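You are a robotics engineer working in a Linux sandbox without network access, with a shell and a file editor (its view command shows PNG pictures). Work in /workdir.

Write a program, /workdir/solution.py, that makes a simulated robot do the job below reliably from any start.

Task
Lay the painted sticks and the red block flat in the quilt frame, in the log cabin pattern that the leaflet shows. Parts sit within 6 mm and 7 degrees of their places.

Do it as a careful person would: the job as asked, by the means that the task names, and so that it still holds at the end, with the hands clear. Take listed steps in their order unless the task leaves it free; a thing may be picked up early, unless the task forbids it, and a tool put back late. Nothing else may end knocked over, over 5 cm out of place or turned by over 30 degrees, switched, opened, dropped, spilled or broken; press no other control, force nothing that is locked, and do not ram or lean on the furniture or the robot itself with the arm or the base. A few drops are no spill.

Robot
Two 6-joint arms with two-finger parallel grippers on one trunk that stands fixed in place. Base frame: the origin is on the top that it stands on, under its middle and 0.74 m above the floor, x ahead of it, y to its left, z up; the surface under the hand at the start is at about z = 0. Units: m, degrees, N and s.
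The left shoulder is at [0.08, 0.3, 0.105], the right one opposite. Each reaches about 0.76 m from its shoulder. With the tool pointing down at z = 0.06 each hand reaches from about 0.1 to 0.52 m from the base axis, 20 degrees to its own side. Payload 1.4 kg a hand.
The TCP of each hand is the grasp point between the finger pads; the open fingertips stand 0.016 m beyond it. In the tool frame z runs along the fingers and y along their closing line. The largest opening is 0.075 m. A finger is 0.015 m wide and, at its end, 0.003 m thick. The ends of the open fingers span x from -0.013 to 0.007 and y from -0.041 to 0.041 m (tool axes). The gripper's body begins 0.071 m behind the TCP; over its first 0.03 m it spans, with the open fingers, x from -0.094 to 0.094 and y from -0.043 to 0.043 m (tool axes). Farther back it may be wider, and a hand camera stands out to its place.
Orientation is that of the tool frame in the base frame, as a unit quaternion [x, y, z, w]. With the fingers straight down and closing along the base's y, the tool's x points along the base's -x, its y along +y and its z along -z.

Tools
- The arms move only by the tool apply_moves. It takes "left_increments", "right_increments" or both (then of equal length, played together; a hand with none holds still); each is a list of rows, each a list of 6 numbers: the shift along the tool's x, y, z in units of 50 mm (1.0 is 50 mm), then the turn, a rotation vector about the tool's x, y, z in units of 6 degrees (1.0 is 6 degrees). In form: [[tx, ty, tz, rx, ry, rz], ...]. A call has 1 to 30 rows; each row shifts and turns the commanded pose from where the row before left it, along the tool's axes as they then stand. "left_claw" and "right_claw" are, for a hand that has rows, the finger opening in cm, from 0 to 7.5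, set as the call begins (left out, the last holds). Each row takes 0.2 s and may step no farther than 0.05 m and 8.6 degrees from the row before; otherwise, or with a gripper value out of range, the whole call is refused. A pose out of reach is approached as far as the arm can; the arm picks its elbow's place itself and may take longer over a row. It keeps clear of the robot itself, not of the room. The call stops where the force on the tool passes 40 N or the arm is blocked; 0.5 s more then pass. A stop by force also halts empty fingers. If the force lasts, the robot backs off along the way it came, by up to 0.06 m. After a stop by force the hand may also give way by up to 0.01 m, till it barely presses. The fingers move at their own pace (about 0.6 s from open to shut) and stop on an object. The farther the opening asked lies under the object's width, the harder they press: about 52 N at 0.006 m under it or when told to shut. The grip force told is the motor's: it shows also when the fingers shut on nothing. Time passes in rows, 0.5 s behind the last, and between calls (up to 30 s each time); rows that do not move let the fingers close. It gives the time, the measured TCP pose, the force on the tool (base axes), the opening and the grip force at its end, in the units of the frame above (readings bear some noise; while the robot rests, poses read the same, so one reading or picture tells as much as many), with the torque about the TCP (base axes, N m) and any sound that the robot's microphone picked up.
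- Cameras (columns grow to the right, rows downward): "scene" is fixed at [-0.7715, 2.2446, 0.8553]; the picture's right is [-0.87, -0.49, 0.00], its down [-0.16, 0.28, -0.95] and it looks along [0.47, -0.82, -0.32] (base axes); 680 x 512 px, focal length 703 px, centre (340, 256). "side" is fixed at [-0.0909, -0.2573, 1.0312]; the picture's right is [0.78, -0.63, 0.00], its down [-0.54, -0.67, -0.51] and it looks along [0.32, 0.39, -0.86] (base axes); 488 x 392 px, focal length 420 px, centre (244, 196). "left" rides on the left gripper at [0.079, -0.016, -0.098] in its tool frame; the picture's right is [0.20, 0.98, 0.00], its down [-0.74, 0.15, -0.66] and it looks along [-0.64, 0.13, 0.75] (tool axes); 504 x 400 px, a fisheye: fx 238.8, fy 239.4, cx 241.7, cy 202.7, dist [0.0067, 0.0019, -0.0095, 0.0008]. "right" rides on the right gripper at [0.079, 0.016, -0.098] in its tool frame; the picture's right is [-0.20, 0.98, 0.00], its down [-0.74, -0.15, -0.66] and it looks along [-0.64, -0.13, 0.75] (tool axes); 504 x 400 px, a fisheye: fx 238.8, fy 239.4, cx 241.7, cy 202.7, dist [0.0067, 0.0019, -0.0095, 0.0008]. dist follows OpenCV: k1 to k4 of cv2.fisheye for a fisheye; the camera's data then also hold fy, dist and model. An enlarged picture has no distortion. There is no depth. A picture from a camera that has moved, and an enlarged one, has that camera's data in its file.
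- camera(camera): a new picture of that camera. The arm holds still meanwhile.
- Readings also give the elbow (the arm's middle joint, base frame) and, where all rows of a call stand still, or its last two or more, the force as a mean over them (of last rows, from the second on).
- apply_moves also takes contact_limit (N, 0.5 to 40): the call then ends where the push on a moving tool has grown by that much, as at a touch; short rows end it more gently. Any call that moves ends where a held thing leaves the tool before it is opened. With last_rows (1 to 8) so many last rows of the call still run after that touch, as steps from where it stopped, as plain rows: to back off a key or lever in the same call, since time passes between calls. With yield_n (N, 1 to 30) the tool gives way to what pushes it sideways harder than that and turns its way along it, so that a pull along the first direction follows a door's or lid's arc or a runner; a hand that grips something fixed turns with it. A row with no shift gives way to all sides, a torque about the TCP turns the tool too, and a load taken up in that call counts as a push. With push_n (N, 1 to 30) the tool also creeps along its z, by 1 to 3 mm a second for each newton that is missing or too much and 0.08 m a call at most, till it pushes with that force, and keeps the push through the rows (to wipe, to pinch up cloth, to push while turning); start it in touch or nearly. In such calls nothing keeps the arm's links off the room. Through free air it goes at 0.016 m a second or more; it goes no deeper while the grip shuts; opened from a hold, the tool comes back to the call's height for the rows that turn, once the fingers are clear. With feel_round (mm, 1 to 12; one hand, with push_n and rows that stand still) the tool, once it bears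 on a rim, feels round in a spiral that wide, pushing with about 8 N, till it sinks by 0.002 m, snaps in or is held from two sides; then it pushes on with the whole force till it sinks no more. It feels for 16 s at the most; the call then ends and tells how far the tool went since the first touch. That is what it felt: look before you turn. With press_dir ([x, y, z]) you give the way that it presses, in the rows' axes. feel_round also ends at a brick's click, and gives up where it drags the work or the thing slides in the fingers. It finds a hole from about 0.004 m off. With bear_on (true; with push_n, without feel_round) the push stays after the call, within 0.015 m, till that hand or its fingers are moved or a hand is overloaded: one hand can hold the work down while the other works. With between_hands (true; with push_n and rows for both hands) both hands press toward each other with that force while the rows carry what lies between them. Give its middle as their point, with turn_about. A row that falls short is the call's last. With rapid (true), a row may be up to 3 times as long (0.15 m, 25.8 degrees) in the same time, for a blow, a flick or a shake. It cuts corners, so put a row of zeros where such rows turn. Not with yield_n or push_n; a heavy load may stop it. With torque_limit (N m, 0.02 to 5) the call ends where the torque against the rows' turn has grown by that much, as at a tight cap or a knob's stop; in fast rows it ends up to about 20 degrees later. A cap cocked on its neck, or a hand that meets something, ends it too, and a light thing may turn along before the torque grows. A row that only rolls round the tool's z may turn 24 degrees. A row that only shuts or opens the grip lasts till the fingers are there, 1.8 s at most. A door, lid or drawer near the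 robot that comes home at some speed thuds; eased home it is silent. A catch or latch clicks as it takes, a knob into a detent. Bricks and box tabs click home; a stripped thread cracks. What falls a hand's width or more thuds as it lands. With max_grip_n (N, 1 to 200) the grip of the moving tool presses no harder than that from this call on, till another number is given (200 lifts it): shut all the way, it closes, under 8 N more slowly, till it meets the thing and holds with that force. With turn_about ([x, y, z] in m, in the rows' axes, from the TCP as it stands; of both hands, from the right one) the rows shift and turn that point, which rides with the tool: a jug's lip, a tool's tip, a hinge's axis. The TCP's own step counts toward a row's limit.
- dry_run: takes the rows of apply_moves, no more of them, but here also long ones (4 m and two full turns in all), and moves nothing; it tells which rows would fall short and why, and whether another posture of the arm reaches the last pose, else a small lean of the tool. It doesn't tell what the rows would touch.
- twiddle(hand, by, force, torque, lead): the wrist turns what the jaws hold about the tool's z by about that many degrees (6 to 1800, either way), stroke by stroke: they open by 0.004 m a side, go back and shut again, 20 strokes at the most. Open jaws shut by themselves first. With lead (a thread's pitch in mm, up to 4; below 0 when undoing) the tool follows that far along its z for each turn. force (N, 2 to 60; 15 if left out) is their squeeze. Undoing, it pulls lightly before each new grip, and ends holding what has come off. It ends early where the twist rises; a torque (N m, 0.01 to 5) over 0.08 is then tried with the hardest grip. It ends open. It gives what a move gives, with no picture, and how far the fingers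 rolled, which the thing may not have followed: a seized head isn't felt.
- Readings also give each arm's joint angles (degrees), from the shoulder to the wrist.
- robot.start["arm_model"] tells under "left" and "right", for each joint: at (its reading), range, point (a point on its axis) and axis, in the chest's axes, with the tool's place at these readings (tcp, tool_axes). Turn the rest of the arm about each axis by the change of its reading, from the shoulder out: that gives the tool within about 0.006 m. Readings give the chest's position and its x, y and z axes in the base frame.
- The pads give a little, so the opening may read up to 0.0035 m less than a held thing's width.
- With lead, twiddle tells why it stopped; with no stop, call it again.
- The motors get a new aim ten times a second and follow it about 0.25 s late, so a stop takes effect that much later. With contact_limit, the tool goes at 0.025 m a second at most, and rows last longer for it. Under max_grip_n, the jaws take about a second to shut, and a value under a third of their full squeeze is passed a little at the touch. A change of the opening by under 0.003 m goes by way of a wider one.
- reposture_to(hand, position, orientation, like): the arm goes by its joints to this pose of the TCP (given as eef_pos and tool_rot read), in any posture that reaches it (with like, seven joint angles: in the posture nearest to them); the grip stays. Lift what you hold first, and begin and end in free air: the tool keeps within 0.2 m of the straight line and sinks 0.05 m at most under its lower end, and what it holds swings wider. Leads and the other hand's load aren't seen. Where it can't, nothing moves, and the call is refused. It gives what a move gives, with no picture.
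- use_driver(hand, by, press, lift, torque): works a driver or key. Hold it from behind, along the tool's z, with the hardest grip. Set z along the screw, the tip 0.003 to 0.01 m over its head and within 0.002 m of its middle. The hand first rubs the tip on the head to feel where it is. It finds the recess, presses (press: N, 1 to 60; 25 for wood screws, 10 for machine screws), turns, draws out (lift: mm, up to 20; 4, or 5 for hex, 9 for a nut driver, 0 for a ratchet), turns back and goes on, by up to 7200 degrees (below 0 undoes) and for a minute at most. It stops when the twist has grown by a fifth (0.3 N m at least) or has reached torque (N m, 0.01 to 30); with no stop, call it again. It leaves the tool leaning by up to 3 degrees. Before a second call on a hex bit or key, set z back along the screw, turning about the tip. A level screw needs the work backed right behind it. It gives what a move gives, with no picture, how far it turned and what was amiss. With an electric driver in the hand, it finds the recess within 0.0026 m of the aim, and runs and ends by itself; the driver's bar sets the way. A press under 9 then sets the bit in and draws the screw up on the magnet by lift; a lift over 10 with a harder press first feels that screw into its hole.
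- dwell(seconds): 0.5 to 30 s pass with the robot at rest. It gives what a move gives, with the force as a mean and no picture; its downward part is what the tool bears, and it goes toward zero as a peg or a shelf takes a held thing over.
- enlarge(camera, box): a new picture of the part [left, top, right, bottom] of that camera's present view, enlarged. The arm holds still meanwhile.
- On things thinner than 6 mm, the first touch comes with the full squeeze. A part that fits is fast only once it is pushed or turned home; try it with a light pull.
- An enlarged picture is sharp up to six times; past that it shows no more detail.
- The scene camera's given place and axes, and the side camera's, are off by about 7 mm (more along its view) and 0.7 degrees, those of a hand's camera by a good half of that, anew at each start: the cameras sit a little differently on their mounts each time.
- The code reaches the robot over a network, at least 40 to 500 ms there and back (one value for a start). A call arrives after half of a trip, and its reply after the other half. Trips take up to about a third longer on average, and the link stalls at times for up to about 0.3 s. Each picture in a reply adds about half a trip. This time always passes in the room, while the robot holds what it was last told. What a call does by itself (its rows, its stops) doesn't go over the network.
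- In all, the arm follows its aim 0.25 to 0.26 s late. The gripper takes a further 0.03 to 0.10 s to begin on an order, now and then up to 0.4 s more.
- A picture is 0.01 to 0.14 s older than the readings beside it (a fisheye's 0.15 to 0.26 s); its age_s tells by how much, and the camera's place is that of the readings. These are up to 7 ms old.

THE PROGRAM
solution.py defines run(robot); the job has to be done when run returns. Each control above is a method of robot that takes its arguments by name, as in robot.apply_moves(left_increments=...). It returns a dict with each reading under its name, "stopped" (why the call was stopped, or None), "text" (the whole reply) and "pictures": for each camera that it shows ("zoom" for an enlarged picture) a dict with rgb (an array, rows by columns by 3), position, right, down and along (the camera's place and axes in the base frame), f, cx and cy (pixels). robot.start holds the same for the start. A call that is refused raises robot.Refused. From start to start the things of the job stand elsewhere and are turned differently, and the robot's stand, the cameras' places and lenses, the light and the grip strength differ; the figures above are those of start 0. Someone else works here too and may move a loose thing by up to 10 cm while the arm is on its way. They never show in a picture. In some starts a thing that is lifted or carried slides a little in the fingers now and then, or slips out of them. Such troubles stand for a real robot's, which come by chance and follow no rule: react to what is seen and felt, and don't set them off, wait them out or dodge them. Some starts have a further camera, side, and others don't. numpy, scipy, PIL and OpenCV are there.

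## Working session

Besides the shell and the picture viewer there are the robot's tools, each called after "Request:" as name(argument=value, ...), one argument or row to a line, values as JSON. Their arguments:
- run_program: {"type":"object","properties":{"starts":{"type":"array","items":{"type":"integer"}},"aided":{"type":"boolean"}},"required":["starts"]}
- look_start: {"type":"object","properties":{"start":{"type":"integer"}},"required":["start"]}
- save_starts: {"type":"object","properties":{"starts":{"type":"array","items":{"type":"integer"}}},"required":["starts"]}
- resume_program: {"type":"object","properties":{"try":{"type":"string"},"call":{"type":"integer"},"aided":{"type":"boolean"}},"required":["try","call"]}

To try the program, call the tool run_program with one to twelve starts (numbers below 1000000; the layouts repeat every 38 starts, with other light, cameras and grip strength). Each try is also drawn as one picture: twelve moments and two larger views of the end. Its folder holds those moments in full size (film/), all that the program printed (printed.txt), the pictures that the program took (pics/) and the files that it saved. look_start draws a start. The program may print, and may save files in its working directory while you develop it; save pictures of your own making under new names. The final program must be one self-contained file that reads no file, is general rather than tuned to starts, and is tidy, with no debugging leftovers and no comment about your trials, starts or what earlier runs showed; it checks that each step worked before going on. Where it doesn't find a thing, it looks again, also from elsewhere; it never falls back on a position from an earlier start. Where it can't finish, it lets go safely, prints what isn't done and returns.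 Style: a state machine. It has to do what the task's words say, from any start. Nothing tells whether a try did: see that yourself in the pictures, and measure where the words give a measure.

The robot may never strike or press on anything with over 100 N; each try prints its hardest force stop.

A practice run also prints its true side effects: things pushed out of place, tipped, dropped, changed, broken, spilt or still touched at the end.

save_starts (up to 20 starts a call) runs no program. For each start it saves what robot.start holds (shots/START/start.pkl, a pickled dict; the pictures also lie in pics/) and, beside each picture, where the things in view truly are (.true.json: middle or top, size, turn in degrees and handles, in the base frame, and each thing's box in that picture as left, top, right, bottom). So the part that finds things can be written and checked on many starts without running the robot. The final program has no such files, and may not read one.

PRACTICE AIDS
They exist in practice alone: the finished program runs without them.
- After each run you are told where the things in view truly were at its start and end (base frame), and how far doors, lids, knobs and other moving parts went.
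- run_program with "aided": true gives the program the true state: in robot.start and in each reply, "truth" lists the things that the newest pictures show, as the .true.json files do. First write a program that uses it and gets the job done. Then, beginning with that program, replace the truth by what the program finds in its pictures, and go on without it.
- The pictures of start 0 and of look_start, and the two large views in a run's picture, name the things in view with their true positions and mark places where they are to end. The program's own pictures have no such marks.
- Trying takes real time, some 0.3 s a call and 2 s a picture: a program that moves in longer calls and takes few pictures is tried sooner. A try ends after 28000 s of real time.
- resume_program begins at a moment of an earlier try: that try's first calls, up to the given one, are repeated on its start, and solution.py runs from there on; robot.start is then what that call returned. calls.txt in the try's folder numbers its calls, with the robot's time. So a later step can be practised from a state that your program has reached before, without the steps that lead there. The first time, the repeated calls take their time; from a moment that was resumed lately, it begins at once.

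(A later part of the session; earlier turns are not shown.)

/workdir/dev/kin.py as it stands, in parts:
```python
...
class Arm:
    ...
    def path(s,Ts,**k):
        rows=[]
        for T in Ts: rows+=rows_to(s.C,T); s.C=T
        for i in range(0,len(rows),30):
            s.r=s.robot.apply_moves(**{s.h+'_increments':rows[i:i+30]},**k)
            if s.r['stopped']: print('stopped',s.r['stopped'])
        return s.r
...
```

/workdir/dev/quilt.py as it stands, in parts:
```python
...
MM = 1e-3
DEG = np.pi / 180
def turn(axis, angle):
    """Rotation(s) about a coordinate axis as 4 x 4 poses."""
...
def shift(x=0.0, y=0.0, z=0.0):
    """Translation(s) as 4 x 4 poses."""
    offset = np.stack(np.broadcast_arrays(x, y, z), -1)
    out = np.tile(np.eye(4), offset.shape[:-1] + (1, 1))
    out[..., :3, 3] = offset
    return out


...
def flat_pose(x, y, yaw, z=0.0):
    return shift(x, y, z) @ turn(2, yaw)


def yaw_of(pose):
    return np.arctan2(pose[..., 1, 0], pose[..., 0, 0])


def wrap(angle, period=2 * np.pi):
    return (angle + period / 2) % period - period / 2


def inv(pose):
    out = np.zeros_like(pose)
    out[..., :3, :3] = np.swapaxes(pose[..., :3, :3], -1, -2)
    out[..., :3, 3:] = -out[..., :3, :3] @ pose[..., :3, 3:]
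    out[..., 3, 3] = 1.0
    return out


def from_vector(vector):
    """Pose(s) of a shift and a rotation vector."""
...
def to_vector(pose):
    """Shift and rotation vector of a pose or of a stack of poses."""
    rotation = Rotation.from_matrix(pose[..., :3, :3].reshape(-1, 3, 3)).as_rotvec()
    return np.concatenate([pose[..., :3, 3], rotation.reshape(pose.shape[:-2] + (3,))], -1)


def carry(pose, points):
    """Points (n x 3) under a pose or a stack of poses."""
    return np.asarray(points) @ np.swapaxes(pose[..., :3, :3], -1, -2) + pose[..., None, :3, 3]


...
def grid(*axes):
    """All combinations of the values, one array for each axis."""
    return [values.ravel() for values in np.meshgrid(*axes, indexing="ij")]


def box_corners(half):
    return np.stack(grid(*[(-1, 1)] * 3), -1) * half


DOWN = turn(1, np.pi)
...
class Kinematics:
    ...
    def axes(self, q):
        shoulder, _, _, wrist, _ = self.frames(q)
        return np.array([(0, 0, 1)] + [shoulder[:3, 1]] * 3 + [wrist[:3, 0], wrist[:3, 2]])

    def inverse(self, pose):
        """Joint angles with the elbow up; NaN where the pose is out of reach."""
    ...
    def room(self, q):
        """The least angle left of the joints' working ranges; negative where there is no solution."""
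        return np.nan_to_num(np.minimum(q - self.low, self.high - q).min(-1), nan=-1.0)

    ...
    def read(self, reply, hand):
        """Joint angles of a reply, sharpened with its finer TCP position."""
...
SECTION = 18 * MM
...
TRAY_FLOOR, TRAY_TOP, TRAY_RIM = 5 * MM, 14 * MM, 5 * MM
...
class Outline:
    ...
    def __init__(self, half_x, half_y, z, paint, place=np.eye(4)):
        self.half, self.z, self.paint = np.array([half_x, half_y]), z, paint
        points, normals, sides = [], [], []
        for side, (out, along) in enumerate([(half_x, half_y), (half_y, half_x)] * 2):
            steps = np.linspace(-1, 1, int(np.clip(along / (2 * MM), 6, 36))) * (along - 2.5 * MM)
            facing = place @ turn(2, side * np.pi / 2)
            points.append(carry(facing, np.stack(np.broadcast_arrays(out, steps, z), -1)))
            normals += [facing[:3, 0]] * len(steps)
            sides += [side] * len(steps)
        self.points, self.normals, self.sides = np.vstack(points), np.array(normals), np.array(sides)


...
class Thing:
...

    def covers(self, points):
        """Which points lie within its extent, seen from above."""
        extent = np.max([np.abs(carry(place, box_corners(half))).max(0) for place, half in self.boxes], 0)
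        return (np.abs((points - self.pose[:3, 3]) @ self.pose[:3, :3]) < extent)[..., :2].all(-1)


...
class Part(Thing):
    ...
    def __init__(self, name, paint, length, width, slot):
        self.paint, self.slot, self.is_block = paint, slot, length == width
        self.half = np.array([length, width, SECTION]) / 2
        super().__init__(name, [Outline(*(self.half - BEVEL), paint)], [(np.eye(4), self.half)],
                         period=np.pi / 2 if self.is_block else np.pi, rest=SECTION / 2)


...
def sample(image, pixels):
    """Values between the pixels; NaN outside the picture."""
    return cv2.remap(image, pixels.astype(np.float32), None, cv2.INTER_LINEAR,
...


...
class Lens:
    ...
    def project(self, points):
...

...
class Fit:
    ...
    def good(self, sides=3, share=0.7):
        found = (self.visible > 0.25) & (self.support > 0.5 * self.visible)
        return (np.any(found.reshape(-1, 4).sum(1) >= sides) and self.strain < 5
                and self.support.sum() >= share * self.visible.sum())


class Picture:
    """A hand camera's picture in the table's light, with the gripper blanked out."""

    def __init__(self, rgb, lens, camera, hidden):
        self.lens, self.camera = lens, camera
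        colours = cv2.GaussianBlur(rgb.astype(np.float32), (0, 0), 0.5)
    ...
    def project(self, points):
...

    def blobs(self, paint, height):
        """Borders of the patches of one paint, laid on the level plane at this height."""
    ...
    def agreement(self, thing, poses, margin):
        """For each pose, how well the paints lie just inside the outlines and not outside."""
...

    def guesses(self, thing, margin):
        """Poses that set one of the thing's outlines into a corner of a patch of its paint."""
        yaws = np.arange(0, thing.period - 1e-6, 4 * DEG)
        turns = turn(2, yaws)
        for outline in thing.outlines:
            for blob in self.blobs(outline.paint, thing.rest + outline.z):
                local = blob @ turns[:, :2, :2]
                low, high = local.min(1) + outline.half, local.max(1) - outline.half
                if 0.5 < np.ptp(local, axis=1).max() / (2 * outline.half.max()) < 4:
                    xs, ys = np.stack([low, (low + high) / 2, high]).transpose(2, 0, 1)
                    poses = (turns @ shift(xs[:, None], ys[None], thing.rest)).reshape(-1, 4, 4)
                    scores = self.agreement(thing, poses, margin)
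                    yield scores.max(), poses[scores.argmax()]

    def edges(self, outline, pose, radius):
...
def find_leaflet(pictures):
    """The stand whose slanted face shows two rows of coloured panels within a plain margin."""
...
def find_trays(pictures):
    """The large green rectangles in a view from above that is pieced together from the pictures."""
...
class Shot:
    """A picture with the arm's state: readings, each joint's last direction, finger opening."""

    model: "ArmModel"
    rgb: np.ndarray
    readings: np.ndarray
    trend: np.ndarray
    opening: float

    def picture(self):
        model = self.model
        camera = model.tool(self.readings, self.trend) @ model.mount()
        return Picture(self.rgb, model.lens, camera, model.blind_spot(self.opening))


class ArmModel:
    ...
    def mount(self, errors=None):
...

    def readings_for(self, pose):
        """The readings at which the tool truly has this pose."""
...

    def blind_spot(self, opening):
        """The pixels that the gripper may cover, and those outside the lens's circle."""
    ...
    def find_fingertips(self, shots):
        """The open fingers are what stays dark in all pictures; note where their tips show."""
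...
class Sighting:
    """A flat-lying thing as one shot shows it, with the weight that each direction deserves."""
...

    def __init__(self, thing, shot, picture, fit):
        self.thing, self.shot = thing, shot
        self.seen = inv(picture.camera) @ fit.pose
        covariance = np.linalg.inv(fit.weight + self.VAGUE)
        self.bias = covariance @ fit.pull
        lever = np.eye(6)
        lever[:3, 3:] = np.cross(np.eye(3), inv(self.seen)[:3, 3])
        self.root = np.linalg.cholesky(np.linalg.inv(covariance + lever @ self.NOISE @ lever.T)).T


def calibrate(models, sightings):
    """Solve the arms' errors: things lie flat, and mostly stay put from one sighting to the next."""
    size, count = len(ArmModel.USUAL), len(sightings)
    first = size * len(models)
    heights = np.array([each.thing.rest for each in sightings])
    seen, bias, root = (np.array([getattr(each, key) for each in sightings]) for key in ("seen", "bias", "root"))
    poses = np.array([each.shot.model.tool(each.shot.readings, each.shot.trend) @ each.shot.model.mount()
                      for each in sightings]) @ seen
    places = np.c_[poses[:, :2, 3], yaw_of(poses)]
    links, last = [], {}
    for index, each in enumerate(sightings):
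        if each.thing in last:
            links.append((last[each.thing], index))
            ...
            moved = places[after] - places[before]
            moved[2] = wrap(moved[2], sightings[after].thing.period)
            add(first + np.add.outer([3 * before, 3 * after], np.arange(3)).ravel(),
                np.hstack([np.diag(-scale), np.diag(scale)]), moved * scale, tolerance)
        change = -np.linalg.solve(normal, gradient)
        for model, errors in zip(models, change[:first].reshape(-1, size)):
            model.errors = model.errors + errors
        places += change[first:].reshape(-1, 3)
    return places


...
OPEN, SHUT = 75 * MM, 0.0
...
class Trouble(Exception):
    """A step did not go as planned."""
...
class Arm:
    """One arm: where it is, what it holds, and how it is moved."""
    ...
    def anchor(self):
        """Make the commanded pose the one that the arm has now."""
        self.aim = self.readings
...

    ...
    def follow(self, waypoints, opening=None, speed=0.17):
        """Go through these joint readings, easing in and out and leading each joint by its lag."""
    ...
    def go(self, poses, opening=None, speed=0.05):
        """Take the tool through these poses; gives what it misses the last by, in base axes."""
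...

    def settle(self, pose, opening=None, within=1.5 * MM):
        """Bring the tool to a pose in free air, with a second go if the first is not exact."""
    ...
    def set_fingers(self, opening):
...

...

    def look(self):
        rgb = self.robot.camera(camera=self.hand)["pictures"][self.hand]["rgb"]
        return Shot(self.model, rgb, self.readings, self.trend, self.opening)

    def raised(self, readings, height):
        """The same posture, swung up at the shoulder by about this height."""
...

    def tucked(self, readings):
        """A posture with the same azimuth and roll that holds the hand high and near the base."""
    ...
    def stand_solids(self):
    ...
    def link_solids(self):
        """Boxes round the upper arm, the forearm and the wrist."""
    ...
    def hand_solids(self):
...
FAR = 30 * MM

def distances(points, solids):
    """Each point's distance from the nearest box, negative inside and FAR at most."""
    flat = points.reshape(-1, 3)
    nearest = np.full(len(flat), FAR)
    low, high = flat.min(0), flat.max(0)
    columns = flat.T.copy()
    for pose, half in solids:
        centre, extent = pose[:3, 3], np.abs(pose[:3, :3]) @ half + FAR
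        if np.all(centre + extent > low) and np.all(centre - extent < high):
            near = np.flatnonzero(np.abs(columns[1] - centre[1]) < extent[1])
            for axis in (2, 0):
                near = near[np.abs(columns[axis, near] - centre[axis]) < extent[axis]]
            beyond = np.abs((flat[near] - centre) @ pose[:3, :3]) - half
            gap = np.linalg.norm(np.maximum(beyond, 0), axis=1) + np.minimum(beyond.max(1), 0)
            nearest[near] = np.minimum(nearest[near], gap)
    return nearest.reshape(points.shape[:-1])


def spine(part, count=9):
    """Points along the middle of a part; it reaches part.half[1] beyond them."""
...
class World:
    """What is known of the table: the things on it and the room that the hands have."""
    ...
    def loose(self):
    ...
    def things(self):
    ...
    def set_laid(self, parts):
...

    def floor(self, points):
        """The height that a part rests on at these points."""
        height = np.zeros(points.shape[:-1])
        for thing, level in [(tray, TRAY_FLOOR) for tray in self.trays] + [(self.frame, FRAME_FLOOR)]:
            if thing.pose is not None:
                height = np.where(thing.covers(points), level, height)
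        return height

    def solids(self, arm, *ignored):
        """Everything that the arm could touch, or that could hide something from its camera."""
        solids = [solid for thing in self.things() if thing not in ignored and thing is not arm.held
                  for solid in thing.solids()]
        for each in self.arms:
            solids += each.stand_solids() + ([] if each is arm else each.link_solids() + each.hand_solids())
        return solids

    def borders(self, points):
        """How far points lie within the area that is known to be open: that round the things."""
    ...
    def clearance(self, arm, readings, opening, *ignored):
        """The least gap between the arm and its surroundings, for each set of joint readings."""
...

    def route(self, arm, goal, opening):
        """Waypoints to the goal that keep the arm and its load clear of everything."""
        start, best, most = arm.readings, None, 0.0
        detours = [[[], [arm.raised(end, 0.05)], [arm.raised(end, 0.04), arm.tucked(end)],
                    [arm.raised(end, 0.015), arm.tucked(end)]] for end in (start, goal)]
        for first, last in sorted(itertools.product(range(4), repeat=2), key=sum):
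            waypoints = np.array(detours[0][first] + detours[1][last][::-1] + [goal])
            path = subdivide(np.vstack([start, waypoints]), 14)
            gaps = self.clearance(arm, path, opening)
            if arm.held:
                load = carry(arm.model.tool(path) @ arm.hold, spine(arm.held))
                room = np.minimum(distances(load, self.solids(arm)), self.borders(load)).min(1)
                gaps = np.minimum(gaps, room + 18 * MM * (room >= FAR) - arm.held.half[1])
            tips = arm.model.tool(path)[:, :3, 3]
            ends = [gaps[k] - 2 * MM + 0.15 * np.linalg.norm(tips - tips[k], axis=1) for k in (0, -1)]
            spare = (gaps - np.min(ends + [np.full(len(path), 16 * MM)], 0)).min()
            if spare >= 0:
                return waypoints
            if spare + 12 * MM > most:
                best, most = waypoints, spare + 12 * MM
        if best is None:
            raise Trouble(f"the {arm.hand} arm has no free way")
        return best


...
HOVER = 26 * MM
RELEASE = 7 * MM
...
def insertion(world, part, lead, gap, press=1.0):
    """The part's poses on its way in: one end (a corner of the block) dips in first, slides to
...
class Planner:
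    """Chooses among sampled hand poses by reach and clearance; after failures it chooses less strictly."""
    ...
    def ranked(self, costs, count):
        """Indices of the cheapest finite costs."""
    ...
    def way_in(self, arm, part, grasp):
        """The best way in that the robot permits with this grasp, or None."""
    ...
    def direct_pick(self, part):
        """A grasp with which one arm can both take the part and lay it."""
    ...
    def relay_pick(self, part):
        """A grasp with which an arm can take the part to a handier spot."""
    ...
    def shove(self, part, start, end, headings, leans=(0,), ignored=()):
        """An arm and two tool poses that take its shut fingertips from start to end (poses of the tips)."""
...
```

```bash
cd /workdir; python - <<'E'
s=open('src/p40_vision.py').read()
s=s.replace('''    def guesses(self, thing, margin):
        """Poses that set one of the thing's outlines into a corner of a patch of its paint."""
        yaws = np.arange(0, thing.period - 1e-6, 4 * DEG)
        turns = turn(2, yaws)
        for outline in thing.outlines:
            for blob in self.blobs(outline.paint, thing.rest + outline.z):
                local = blob @ turns[:, :2, :2]
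                low, high = local.min(1) + outline.half, local.max(1) - outline.half
                if 0.5 < np.ptp(local, axis=1).max() / (2 * outline.half.max()) < 4:
                    xs, ys = np.stack([low, (low + high) / 2, high]).transpose(2, 0, 1)
                    poses = (turns @ shift(xs[:, None], ys[None], thing.rest)).reshape(-1, 4, 4)
                    scores = self.agreement(thing, poses, margin)
                    yield scores.max(), poses[scores.argmax()]
''','''    def guesses(self, thing, height, margin):
        """Poses that set one of the thing's outlines into a corner of a patch of its paint."""
        turns = turn(2, np.arange(0, thing.period - 1e-6, 4 * DEG))
        for outline in thing.outlines[:2 if thing.bare else 1]:
            for blob in self.blobs(outline.paint, height + outline.z):
                local = blob @ turns[:, :2, :2]
                low, high = local.min(1) + outline.half, local.max(1) - outline.half
                fitting = np.flatnonzero((high - low > -0.6 * outline.half).all(1))
                if len(fitting) and np.ptp(local, axis=1).max() < 8 * outline.half.max():
                    xs, ys = np.stack([low, (low + high) / 2, high])[:, fitting].transpose(2, 0, 1)
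                    poses = (turns[fitting] @ shift(xs[:, None], ys[None], height)).reshape(-1, 4, 4)
                    scores = self.agreement(thing, poses, margin)
                    yield scores.max(), poses[scores.argmax()]
''').replace("thing.outlines[:2 if thing.bare else 1]","[each for each in thing.outlines if each.centred]")
open('src/p40_vision.py','w').write(s)
s=open('src/p30_things.py').read()
s=s.replace("        points, normals, sides = [], [], []\n","        self.centred = not place[:3, 3].any()\n        points, normals, sides = [], [], []\n")
s=s.replace("        self.half = np.array([length, width, SECTION]) / 2\n","        self.half, self.sightings = np.array([length, width, SECTION]) / 2, []\n")
open('src/p30_things.py','w').write(s)
s=open('src/p50_calibration.py').read()
s=s.replace('''    opening: float

    def picture''','''    opening: float
    screens: list

    def picture''').replace('''"""A picture with the arm's state: readings, each joint's last direction, finger opening."""''','''"""A picture with the arm's readings, each joint's last direction, the finger opening,
    and the boxes of the robot that may hide things."""''')
s=s.replace('''    def __init__(self, thing, shot, picture, fit):
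        self.thing, self.shot = thing, shot
''','''    def __init__(self, thing, shot, picture, fit, height, score):
        self.thing, self.shot, self.pose, self.height = thing, shot, fit.pose, height
        self.range = np.linalg.norm(fit.pose[:3, 3] - picture.camera[:3, 3])
        self.score, self.merit = score, score / self.range ** 2
''')
s=s.replace("heights = np.array([each.thing.rest for each in sightings])","heights = np.array([each.height for each in sightings])")
s=s.replace("    return places\n","    for each, place in zip(sightings, places):\n        each.pose = flat_pose(*place, each.height)\n")
open('src/p50_calibration.py','w').write(s)
s=open('src/p60_arm.py').read()
s=s.replace('''    def look(self):
        rgb = self.robot.camera(camera=self.hand)["pictures"][self.hand]["rgb"]
        return Shot(self.model, rgb, self.readings, self.trend, self.opening)
''','''    def look(self, screens):
        rgb = self.robot.camera(camera=self.hand)["pictures"][self.hand]["rgb"]
        return Shot(self.model, rgb, self.readings, self.trend, self.opening, screens + self.link_solids()[:1])
''')
open('src/p60_arm.py','w').write(s)
s=open('src/p70_world.py').read()
s=s.replace('''    def solids(self, arm, *ignored):
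        """Everything that the arm could touch, or that could hide something from its camera."""
        solids = [solid for thing in self.things() if thing not in ignored and thing is not arm.held
                  for solid in thing.solids()]
        for each in self.arms:
            solids += each.stand_solids() + ([] if each is arm else each.link_solids() + each.hand_solids())
        return solids
''','''    def thing_solids(self, *ignored):
        return [solid for thing in self.things() if thing not in ignored for solid in thing.solids()]

    def robot_solids(self, arm):
        """The robot's stands and its other arm."""
        return [solid for each in self.arms
                for solid in each.stand_solids() + ([] if each is arm else each.link_solids() + each.hand_solids())]

    def solids(self, arm, *ignored):
        """Everything that the arm could touch."""
        return self.thing_solids(arm.held, *ignored) + self.robot_solids(arm)
''')
s=s.replace('''    def floor(self, points):''','''    def offset(self, part):
        """The part's shift and turn from its slot, in the slot's axes."""
        offset = inv(self.frame.pose @ part.slot) @ part.pose
        return to_vector(offset @ turn(2, wrap(yaw_of(offset), part.period) - yaw_of(offset)))

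    def floor(self, points):''')
open('src/p70_world.py','w').write(s)
E
cat > src/p75_scout.py <<'E'
# --------------------------------------------------------------------------- finding things

def spread(x, y, z, roll, pitch, yaw):
    """How unsure a guess is, in mm and degrees."""
    return np.r_[MM * np.array([x, y, z]), DEG * np.array([roll, pitch, yaw])]


def upright(pose):
    """The same box, described so that its z is the axis nearest to up and its x stays."""
    return pose @ turn(0, np.pi / 2 * np.round(np.arctan2(-pose[2, 1], pose[2, 2]) / (np.pi / 2)))


class Scout:
    """Turns pictures into beliefs about where the things are."""

    def __init__(self, world):
        self.world = world

    def sight_frame(self, shot, picture, rough=False):
        """Search the whole picture for the frame."""
        frame = self.world.frame
        guesses = [guess for guess in picture.guesses(frame, 0.0, 6 * MM) if guess[0] > 0.05]
        for score, guess in sorted(guesses, key=lambda guess: -guess[0])[:2]:
            if np.linalg.norm(guess[:3, 3] - picture.camera[:3, 3]) < 0.55 and guess[0, 3] < 0.5:
                doubt, reach = (spread(40, 40, 25, 4, 4, 8), 40) if rough else (spread(20, 20, 3, 0.8, 0.8, 5), 15)
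                fit = picture.fit(frame, guess, doubt, reach, shot.screens + self.held_solids())
                if fit.good():
                    return Sighting(frame, shot, picture, fit, 0.0, score)

    def held_solids(self):
        return [solid for arm in self.world.arms if arm.held for solid in arm.held.solids(arm.tool @ arm.hold)]

    def place_frame(self, pose):
        """Believe in this pose of the frame, keeping the pattern the way round that it was begun."""
        world = self.world
        was = yaw_of(world.frame.pose) if world.laid else 0.0
        world.frame.pose = pose @ turn(2, was + wrap(yaw_of(pose) - was, np.pi / 2) - yaw_of(pose))
        if world.frame_home is None or np.abs(to_vector(inv(world.frame_home) @ world.frame.pose)[:2]).max() > 0.03:
            world.frame_home = world.frame.pose

    def track_frame(self, shot, picture):
        """Refresh the frame's pose; tells whether the picture shows it well enough."""
        world = self.world
        guess = flat_pose(*world.frame.pose[:2, 3], yaw_of(world.frame.pose))
        others = world.thing_solids(world.frame, *[arm.held for arm in world.arms]) + self.held_solids()
        fit = picture.fit(world.frame, guess, spread(6, 6, 2, 0.5, 0.5, 3), 12, shot.screens + others)
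        if fit.firm():
            self.place_frame(fit.pose)
            return True
        sighting = self.sight_frame(shot, picture)
        if sighting:
            self.place_frame(sighting.pose)
        return sighting is not None

    def sight_parts(self, shot, picture, parts):
        """Search the whole picture for parts that lie flat; a patch counts for one part only."""
        world, eye, found = self.world, picture.camera[:3, 3], []
        screens = shot.screens + world.thing_solids(*world.trays, *world.parts)
        for part in parts:
            for score, guess in picture.guesses(part, part.rest + TRAY_FLOOR / 2, 2.5 * MM):
                if score < 0.12 or np.linalg.norm(guess[:3, 3] - eye) > 0.6:
                    continue
                height = part.rest + world.floor(guess[:3, 3])
                guess[:3, 3] += (guess[:3, 3] - eye) * (height - guess[2, 3]) / (guess[2, 3] + part.rest - eye[2])
                guess[2, 3] = height
                fit = picture.fit(part, guess, spread(4, 4, 2.5, 0.6, 0.6, 4), 5, screens)
                if fit.good(4, 0.8):
                    score = picture.agreement(part, fit.pose[None], 2.5 * MM)[0] * fit.support.min()
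                    found.append(Sighting(part, shot, picture, fit, height, max(score, 0.01)))
        return [each for each in found if not any(
            other.score > each.score and other.thing.paint == each.thing.paint
            and other.thing.covers(each.pose[:3, 3], other.pose) for other in found)]

    def believe(self, part):
        """Settle on the place that most of the part's sightings agree on; gives those sightings."""
        if not part.sightings:
            part.pose = None
            return []
        centres = np.array([each.pose[:3, 3] for each in part.sightings])
        agree = np.linalg.norm(centres[:, None] - centres, axis=-1) < 15 * MM
        votes = agree @ [each.merit for each in part.sightings]
        backers = list(itertools.compress(part.sightings, agree[votes.argmax()]))
        part.pose = max(backers, key=lambda each: each.merit).pose
        return backers

    def doubt(self, part):
        """Give up the place believed in."""
        backers = self.believe(part)
        part.sightings = [each for each in part.sightings if each not in backers]
        self.believe(part)

    def scan(self, shot, picture):
        """Note all loose parts that the picture shows; what is seen from close by outweighs the past."""
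        held = [arm.held for arm in self.world.arms]
        found = self.sight_parts(shot, picture, [part for part in self.world.loose() if part not in held])
        for sighting in found:
            for older in sighting.thing.sightings:
                older.merit *= 0.05 if sighting.range < 0.3 else 0.7
            sighting.thing.sightings.append(sighting)
            self.believe(sighting.thing)
        return [sighting.thing for sighting in found]

    def track_part(self, shot, picture, part, guess):
        """Look for the part close to a guess; tells whether it is there."""
        others = shot.screens + self.world.thing_solids(part)
        fit = picture.fit(part, guess, spread(3, 3, 2, 1, 1, 3), 7, others)
        if fit.good(3, 0.75):
            part.pose = fit.pose
        return fit.good(3, 0.75)

    def track_hold(self, arm, picture):
        """Refresh how the held part sits in the fingers; tells whether it shows there."""
        part = arm.held
        for doubt, reach in [(spread(2, 0.7, 0.7, 0.7, 0.4, 0.6), 5), (spread(8, 1.5, 4, 3, 6, 2), 20)]:
            fit = picture.fit(part, arm.tool @ arm.hold, doubt, reach)
            if fit.good(3, 0.75):
                arm.hold = inv(arm.tool) @ fit.pose
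                return True
        return False

    def view_quality(self, arm, readings, points, opening):
        """How well the camera shows each point (columns) from each posture (rows), from 0 to 1."""
        model = arm.model
        cameras = model.tool(readings) @ model.mount()
        pixels = model.lens.project(carry(inv(cameras), points))
        covered = cv2.dilate(model.blind_spot(opening).astype(np.float32), np.ones((9, 9)), borderValue=1)
        rays = cameras[:, None, :3, 3] - points
        ranges = np.linalg.norm(rays, axis=-1)
        return (sample(covered, pixels) < 0.5) * np.minimum(0.25 / ranges, 1) * np.sqrt(np.abs(rays[..., 2]) / ranges)


E
python - <<'E'
s=open('/workdir/src/p30_things.py').read()
s=s.replace('''    def covers(self, points):
        """Which points lie within its extent, seen from above."""
''','''    def covers(self, points, pose=None):
        """Which points lie within its extent, seen from above."""
        pose = self.pose if pose is None else pose
''').replace("(points - self.pose[:3, 3]) @ self.pose[:3, :3]","(points - pose[:3, 3]) @ pose[:3, :3]")
open('/workdir/src/p30_things.py','w').write(s)
s=open('/workdir/src/p40_vision.py').read()
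s=s.replace('''                and self.support.sum() >= share * self.visible.sum())
''','''                and self.support.sum() >= share * self.visible.sum())

    def firm(self):
        """Whether the edges that were found fix the thing's place and heading on the table."""
        level = self.weight[np.ix_([0, 1, 5], [0, 1, 5])] * np.outer(*[(0.3 * MM, 0.3 * MM, 0.2 * DEG)] * 2)
        return (np.linalg.eigvalsh(level).min() > 1 and self.strain < 5
                and self.support.sum() >= 0.65 * self.visible.sum())
''')
open('/workdir/src/p40_vision.py','w').write(s)
s=open('/workdir/src/p80_planning.py').read()
s=s.rstrip('\n')+'''

    def outlooks(self, arm, count=1500):
        """Sampled postures that hold the camera well above the table and clear of everything."""
        azimuth, out, height, pitch, tilt, roll = self.random.uniform(
            (-105 * DEG, 0.19, 0.1, -40 * DEG, -22 * DEG, -108 * DEG), (105 * DEG, 0.45, 0.27, 10 * DEG, 22 * DEG, 108 * DEG),
            (count, 6)).T
        readings = arm.kinematics.inverse(shift(*arm.kinematics.base) @ turn(2, azimuth) @ shift(out, 0, height)
                                          @ turn(1, pitch) @ turn(0, tilt) @ DOWN @ turn(2, roll))
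        readings = readings[arm.kinematics.room(readings) > 2 * DEG]
        return readings[self.world.clearance(arm, readings, OPEN) > 22 * MM]

    def nearby(self, arm, tool, count=300):
        """Sampled postures some way above a tool pose, with what it costs to stray to each."""
        strays = self.random.normal(size=(count, 6)) * self.random.random((count, 1))
        readings = arm.raised(arm.model.readings_for(tool) + strays * DEG * np.array([6, 0, 8, 12, 8, 15]),
                              self.random.uniform(0.04, 0.13, count))
        fine = np.flatnonzero(arm.kinematics.room(readings) > 0)
        if len(fine):
            fine = fine[self.world.room(arm, readings[fine], arm.opening if arm.held else OPEN) > 15 * MM]
        if not len(fine):
            raise Trouble(f"the {arm.hand} arm has no room to look from")
        return readings[fine], np.linalg.norm(strays[fine], axis=1)


'''
open('/workdir/src/p80_planning.py','w').write(s)
s=open('/workdir/src/p70_world.py').read()
a=s.index("            gaps = self.clearance(arm, path, opening)");b=s.index("            tips = arm")
s=s[:a]+"            gaps = self.room(arm, path, opening)\n"+s[b:]
s=s.replace('''    def route(self''','''    def room(self, arm, readings, opening):
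        """The clearance, counting what the arm holds as well."""
        gaps = self.clearance(arm, readings, opening)
        if arm.held:
            load = carry(arm.model.tool(readings) @ arm.hold, spine(arm.held))
            around = np.minimum(distances(load, self.solids(arm), FAR + arm.held.half[1]), self.borders(load))
            gaps = np.minimum(gaps, around.min(1) - arm.held.half[1])
        return gaps

    def route(self''')
s=s.replace("def distances(points, solids):","def distances(points, solids, far=FAR):").replace("negative inside and FAR at most","negative inside, and no more than far").replace("np.full(len(flat), FAR)","np.full(len(flat), far)").replace("@ half + FAR","@ half + far")
open('/workdir/src/p70_world.py','w').write(s)
E
cat > src/p90_job.py <<'E'
# --------------------------------------------------------------------------- the job

class Job:
    """The state machine: each state is a method that gives the next state, or None at the end."""

    ROUNDS_PER_PART = 16
    MOST_TROUBLES = 60

    def __init__(self, robot):
        self.robot = robot
        self.arms = [Arm(robot, hand) for hand in ("left", "right")]
        self.world = World(self.arms)
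        self.scout, self.planner = Scout(self.world), Planner(self.world)
        self.arm, self.part, self.pick = None, None, None
        self.shots, self.frame_sightings, self.charted = [], [], False
        self.rounds, self.pushes, self.troubles = 0, 0, 0

    def run(self, state):
        while state:
            try:
                state = state()
            except (Trouble, self.robot.Refused) as trouble:
                print(f"{self.part.name if self.part else 'survey'}: {trouble}")
                self.troubles += 1
                state = self.recover if self.troubles < self.MOST_TROUBLES else self.finish if state != self.finish else None

    # ----- moving and looking

    def travel(self, arm, goal, opening=None):
        arm.follow(self.world.route(arm, goal, max(arm.opening, opening or 0.0)), opening)

    def park(self, arm):
        """Fold the arm away, as far to its own side as there is room."""
        outward = np.sign(arm.kinematics.base[1])
        goals = np.array([arm.tucked(np.r_[outward * azimuth * DEG, np.zeros(5)]) for azimuth in (40, 20, 0)])
        free = self.world.clearance(arm, goals, OPEN) > 22 * MM
        self.travel(arm, goals[free.argmax() if free.any() else -1])

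    def use(self, arm):
        if self.arm not in (None, arm):
            self.park(self.arm)
        self.arm = arm

    def look(self):
        shot = self.arm.look(self.world.robot_solids(self.arm))
        return shot, shot.picture()

    def look_at(self, points, tool):
        """Look at these points from a good place somewhere above a tool pose."""
        arm = self.arm
        opening = arm.opening if arm.held else OPEN
        postures, strays = self.planner.nearby(arm, tool)
        quality = self.scout.view_quality(arm, postures, points, opening)
        costs = 12 * (quality == 0).mean(1) - 5 * quality.mean(1) + 0.3 * strays
        self.travel(arm, postures[self.planner.ranked(costs, 1)[0]], None if arm.held else OPEN)
        return self.look()

    def tour(self, arm, points, needs, count, decay=0.3):
        """Take pictures from ever new postures, each showing most of what still needs seeing."""
        self.use(arm)
        postures = self.planner.outlooks(arm)
        quality = self.scout.view_quality(arm, postures, points, arm.opening if arm.held else OPEN)
        novelty = np.ones(len(postures))
        for _ in range(count):
            way = np.abs(postures - arm.readings).max(1)
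            best = np.argmax(quality @ needs * novelty / (4 + way))
            self.travel(arm, postures[best], None if arm.held else OPEN)
            needs *= decay ** (1.5 * quality[best])
            novelty *= 1 - np.exp(-(((postures - postures[best]) / (DEG * np.array([40, 40, 50, 40, 25, 70]))) ** 2).sum(1))
            yield self.look()

    def table_points(self):
        x, y = grid(np.arange(0.02, 0.72, 0.04), np.arange(-1, 1, 0.04))
        points = np.c_[x, y, np.full(len(x), 0.4)]
        return points[self.world.borders(points) > -0.3] * (1, 1, 0)

    def frame_points(self):
        return carry(self.world.frame.pose, self.world.frame.outlines[0].points[::4])

    # ----- states: getting to know the table and the arms

    def begin(self):
        for arm in self.arms:
            arm.anchor()
            self.park(arm)
        return self.survey

    def survey(self):
        """Look round the table, and find the frame roughly."""
        points = self.table_points()
        needs = np.ones(len(points))
        for arm in self.arms:
            self.shots += [shot for shot, _ in self.tour(arm, points, needs, 6)]
        sightings = [each for shot in self.shots if (each := self.scout.sight_frame(shot, shot.picture(), True))]
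        if not sightings:
            raise Trouble("the frame is not to be seen")
        self.scout.place_frame(max(sightings, key=lambda each: each.merit).pose)
        return self.calibrate

    def calibrate(self):
        """See the frame from many postures, and work out each arm's errors from that."""
        points, models = self.frame_points(), [arm.model for arm in self.arms]
        for arm in self.arms[::-1]:
            self.shots += [shot for shot, _ in self.tour(arm, points, np.ones(len(points)), 7, decay=1)]
            arm.model.find_fingertips([shot for shot in self.shots if shot.model is arm.model])
        for rough in (True, False):
            self.frame_sightings = [each for shot in self.shots
                                    if (each := self.scout.sight_frame(shot, shot.picture(), rough))]
            if any(sum(each.shot.model is model for each in self.frame_sightings) < 3 for model in models):
                raise Trouble("the frame shows in too few pictures")
            calibrate(models, self.frame_sightings)
        self.world.frame_home = None
        self.scout.place_frame(self.frame_sightings[-1].pose)
        return self.chart

    def chart(self):
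        """Find the leaflet, the trays and the parts, and refine the calibration on the parts."""
        world, scout = self.world, self.scout
        self.find_furniture()
        points = self.table_points()
        needs = np.ones(len(points))
        for shot in self.shots:
            arm = next(arm for arm in self.arms if arm.model is shot.model)
            needs *= 0.3 ** scout.view_quality(arm, shot.readings[None], points, OPEN)[0]
        for arm in self.arms:
            self.shots += [shot for shot, _ in self.tour(arm, points, needs, 4)]
        self.find_furniture()
        for shot in self.shots:
            for sighting in scout.sight_parts(shot, shot.picture(), world.parts):
                sighting.thing.sightings.append(sighting)
        landmarks = [each for part in world.parts for each in scout.believe(part) if each.range < 0.4]
        calibrate([arm.model for arm in self.arms], self.frame_sightings + landmarks)
        for part in world.parts:
            scout.believe(part)
        scout.place_frame(self.frame_sightings[-1].pose)
        self.find_furniture()
        self.charted = True
        return self.choose

    def find_furniture(self):
        pictures = [shot.picture() for shot in self.shots]
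        self.world.leaflet, self.world.trays = find_leaflet(pictures), find_trays(pictures)

    # ----- states: one part after the other

    def choose(self):
        """Decide what the next part in the leaflet's order needs."""
        world = self.world
        if not world.loose():
            return self.finish
        part = world.loose()[0]
        if part is not self.part:
            self.part, self.rounds, self.pushes, self.planner.whim = part, 0, 0, 0
        self.rounds += 1
        if self.rounds > self.ROUNDS_PER_PART:
            return self.finish
        if part.pose is None:
            return self.search
        self.pick = self.planner.direct_pick(part) or self.planner.relay_pick(part)
        return self.approach if self.pick else self.drag

    def search(self):
        """Look for the part all over the table."""
        points = self.table_points()
        needs = np.ones(len(points))
        for arm in sorted(self.arms, key=lambda arm: arm is not self.arm):
            for shot, picture in self.tour(arm, points, needs, 8):
                if self.part in self.scout.scan(shot, picture):
                    return self.choose
        raise Trouble("it is not to be seen")

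    def confirm(self, tool):
        """Look at the part from above a tool pose; tells whether it lies about where it was thought."""
        part, was = self.part, self.part.pose
        corners = carry(was, box_corners(part.half + 8 * MM))
        shot, picture = self.look_at(np.vstack([corners, carry(was, spine(part, 4))]), tool)
        if not (part in self.scout.scan(shot, picture) or self.scout.track_part(shot, picture, part, was)):
            self.scout.doubt(part)
            return False
        part.pose = part.pose @ turn(2, wrap(yaw_of(inv(was) @ part.pose), part.period) - yaw_of(inv(was) @ part.pose))
        return np.abs(carry(part.pose, spine(part)) - carry(was, spine(part))).max() < 4 * MM

    def approach(self):
        self.use(self.pick.arm)
        return self.grasp if self.confirm(self.part.pose @ self.pick.grasp) else self.choose

    def grasp(self):
        """Come down on the part, shut the fingers and lift it."""
        arm, part = self.arm, self.part
        goal = part.pose @ self.pick.grasp
        self.travel(arm, arm.raised(arm.model.readings_for(goal), HOVER), self.pick.opening)
        arm.settle(shift(z=15 * MM) @ goal)
        if arm.go(goal)[2] > 3.5 * MM:
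            raise Trouble("the fingers came down on something")
        arm.set_fingers(SHUT)
        if abs(arm.opening - 2 * part.half[1]) > 6 * MM:
            raise Trouble("the fingers did not get it")
        arm.held, arm.hold, part.sightings = part, squared(inv(arm.tool) @ part.pose), []
        arm.follow(arm.raised(arm.readings, HOVER + 6 * MM), speed=0.06)
        if not self.scout.track_hold(arm, self.look()[1]):
            print(f"{part.name}: it does not show clearly in the fingers")
        return self.bring if self.pick.direct else self.put_down

    def put_down(self):
        """Lay the held part on a free spot, to take it anew from there."""
        arm, part = self.arm, self.part
        spot = self.planner.spot(arm, part, inv(arm.hold))
        if spot is None:
            raise Trouble("there is no free spot for it")
        self.travel(arm, arm.model.readings_for(shift(z=HOVER) @ spot @ inv(arm.hold)))
        self.scout.track_hold(arm, self.look()[1])
        arm.go(shift(z=0.5 * MM) @ spot @ inv(arm.hold))
        self.let_go()
        part.pose = flat_pose(*part.pose[:2, 3], yaw_of(part.pose), spot[2, 3])
        return self.choose

    def let_go(self):
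        arm = self.arm
        part, part.pose, arm.held = arm.held, arm.tool @ arm.hold, None
        arm.set_fingers(2 * part.half[1] + RELEASE)
        arm.go(shift(z=HOVER) @ arm.tool)

    def bring(self):
        """Carry the part over the frame, and see where that stands now."""
        arm, part = self.arm, self.part
        way = self.planner.way_in(arm, part, inv(arm.hold))
        if way is None:
            return self.put_down
        tool = insertion(self.world, part, *way)[1] @ inv(arm.hold)
        if self.scout.track_frame(*self.look_at(self.frame_points(), tool)):
            return self.insert
        return self.find_frame

    def find_frame(self):
        """Look for the frame round its last place."""
        x, y = grid(*[np.linspace(-0.2, 0.2, 9)] * 2)
        points = carry(self.world.frame.pose, np.c_[x, y, 0 * x])
        for shot, picture in self.tour(self.arm, points, np.ones(len(points)), 5, decay=0.7):
            if self.scout.track_frame(shot, picture):
                return self.bring if self.arm.held else self.check
        raise Trouble("the frame is not to be seen")

    def insert(self):
        """Work the part in between its neighbours, and let it go when it is down."""
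        arm, part, world, scout = self.arm, self.part, self.world, self.scout
        way = self.planner.way_in(arm, part, inv(arm.hold))
        if way is None:
            return self.put_down
        hover = insertion(world, part, *way)[0] @ inv(arm.hold)
        self.travel(arm, arm.model.readings_for(hover))
        shot, picture = self.look()
        scout.track_hold(arm, picture)
        if not scout.track_frame(shot, picture):
            raise Trouble("the frame does not show below it")
        tools = insertion(world, part, *way) @ inv(arm.hold)
        if np.linalg.norm(tools[0, :3, 3] - hover[:3, 3]) > 12 * MM:
            return self.bring
        arm.settle(shift(z=7 * MM) @ tools[1], within=1.2 * MM)
        if arm.go(tools[1], speed=0.015)[2] > 2.5 * MM:
            raise Trouble("its first end did not dip in")
        miss = arm.go(tools[2:], speed=0.008)
        hold = arm.hold
        scout.track_hold(arm, self.look()[1])
        lifted = carry(arm.hold, spine(part)) - carry(hold, spine(part))
        if miss[2] + (lifted @ arm.tool[2, :3]).max() > 3.5 * MM:
            raise Trouble("it did not go down")
        self.let_go()
        part.pose = world.frame.pose @ part.slot @ shift(y=way[1])
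        self.pushes = 0
        return self.check

    def check(self):
        """See how the part lies in the frame."""
        arm, part, world, scout = self.arm, self.part, self.world, self.scout
        expected = inv(world.frame.pose) @ part.pose
        points = np.vstack([carry(part.pose, box_corners(part.half + 8 * MM)), self.frame_points()[::4]])
        shot, picture = self.look_at(points, shift(z=-HOVER) @ arm.tool)
        if not scout.track_frame(shot, picture):
            return self.find_frame
        if not (scout.track_part(shot, picture, part, world.frame.pose @ expected) or part in scout.scan(shot, picture)):
            part.pose = None
            raise Trouble("it does not show in the frame")
        along, gap, height, _, pitch, yaw = np.abs(world.offset(part))
        if along > 4 * MM or height + pitch * part.half[0] > 4 * MM or yaw > 15 * DEG:
            return self.choose
        if gap + yaw * part.half[0] > (1 + self.pushes) * MM:
            return self.push if self.pushes < 4 else self.choose
        world.set_laid(world.laid + [part])
        return self.choose

    def push(self):
        """Push the stick sideways against its wall with the shut fingers."""
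        part, world = self.part, self.world
        self.pushes += 1
        slot, gap = world.frame.pose @ part.slot, world.offset(part)[1]
        touch = part.half[1] + 4.2 * MM
        arm, (start, end) = self.planner.shove(part, slot @ shift(y=touch + gap + 5 * MM), slot @ shift(y=touch),
                                               (0, np.pi), DEG * np.array([-15, 0, 15]))
        self.use(arm)
        self.travel(arm, arm.model.readings_for(shift(z=HOVER) @ start), SHUT)
        if arm.go(start)[2] > 3.5 * MM:
            raise Trouble("the fingers came down on something")
        outward = -slot[:3, 1]
        arm.go(shift(*(2.5 * MM * outward)) @ end, speed=0.015)
        back = shift(*(-3 * MM * outward)) @ end
        arm.go([back, shift(z=HOVER) @ back])
        part.pose = slot
        return self.check

    def drag(self):
        raise Trouble("no hand can get at it")

    # ----- states: troubles and the end

    def recover(self):
        """Lift the hand clear, and go on from what it then holds."""
        arm = self.arm
        self.planner.whim += 1
        if arm:
            if arm.held and arm.opening < 2 * arm.held.half[1] - 6 * MM:
                arm.held.pose, arm.held = None, None
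            if not arm.held and 6 * MM < arm.opening < 50 * MM:
                arm.set_fingers(arm.opening + 4 * MM)
            if arm.tool[2, 3] < 0.06:
                arm.follow(arm.raised(arm.readings, HOVER), speed=0.06)
            arm.anchor()
        if not self.charted:
            return self.survey
        if arm.held:
            self.rounds += 1
            self.scout.track_hold(arm, self.look()[1])
            return self.bring if self.rounds % 3 else self.put_down
        return self.choose

    def finish(self):
        """Clear the hands away and tell what is left undone."""
        if self.arm:
            self.park(self.arm)
        left = [part.name for part in self.world.loose()]
        print("Not laid: " + ", ".join(left) if left else "All parts lie in the frame.")


def run(robot):
    job = Job(robot)
    job.run(job.begin)
E
python - <<'E'
s=open('/workdir/src/p75_scout.py').read()
a=s.index('def upright');b=s.index('class Scout')
s=s[:a]+'''def squared(hold):
    """A part's pose in the tool once the pads have centred it and turned it flat against them."""
    side = hold[:3, 1] * np.sign(hold[1, 1])
    out = from_vector(np.r_[0, 0, 0, np.cross(side, (0, 1, 0))]) @ hold
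    out[1, 3] = 0.0
    return out


'''+s[b:]
open('/workdir/src/p75_scout.py','w').write(s)
s=open('/workdir/src/p90_job.py').read()
s=s.replace("        part, part.pose, arm.held = arm.held, arm.tool @ arm.hold, None\n","        part, arm.held = arm.held, None\n        part.pose = arm.tool @ arm.hold\n")
open('/workdir/src/p90_job.py','w').write(s)
E
dev/build.sh; wc -l dev/quilt.py; python -c "import sys;sys.path.insert(0,'dev');import quilt"; python --version; python -m pyflakes dev/quilt.py 2>&1 | head
```

```text
1652 dev/quilt.py
Python 3.13.15
python3.13: No module named pyflakes
```

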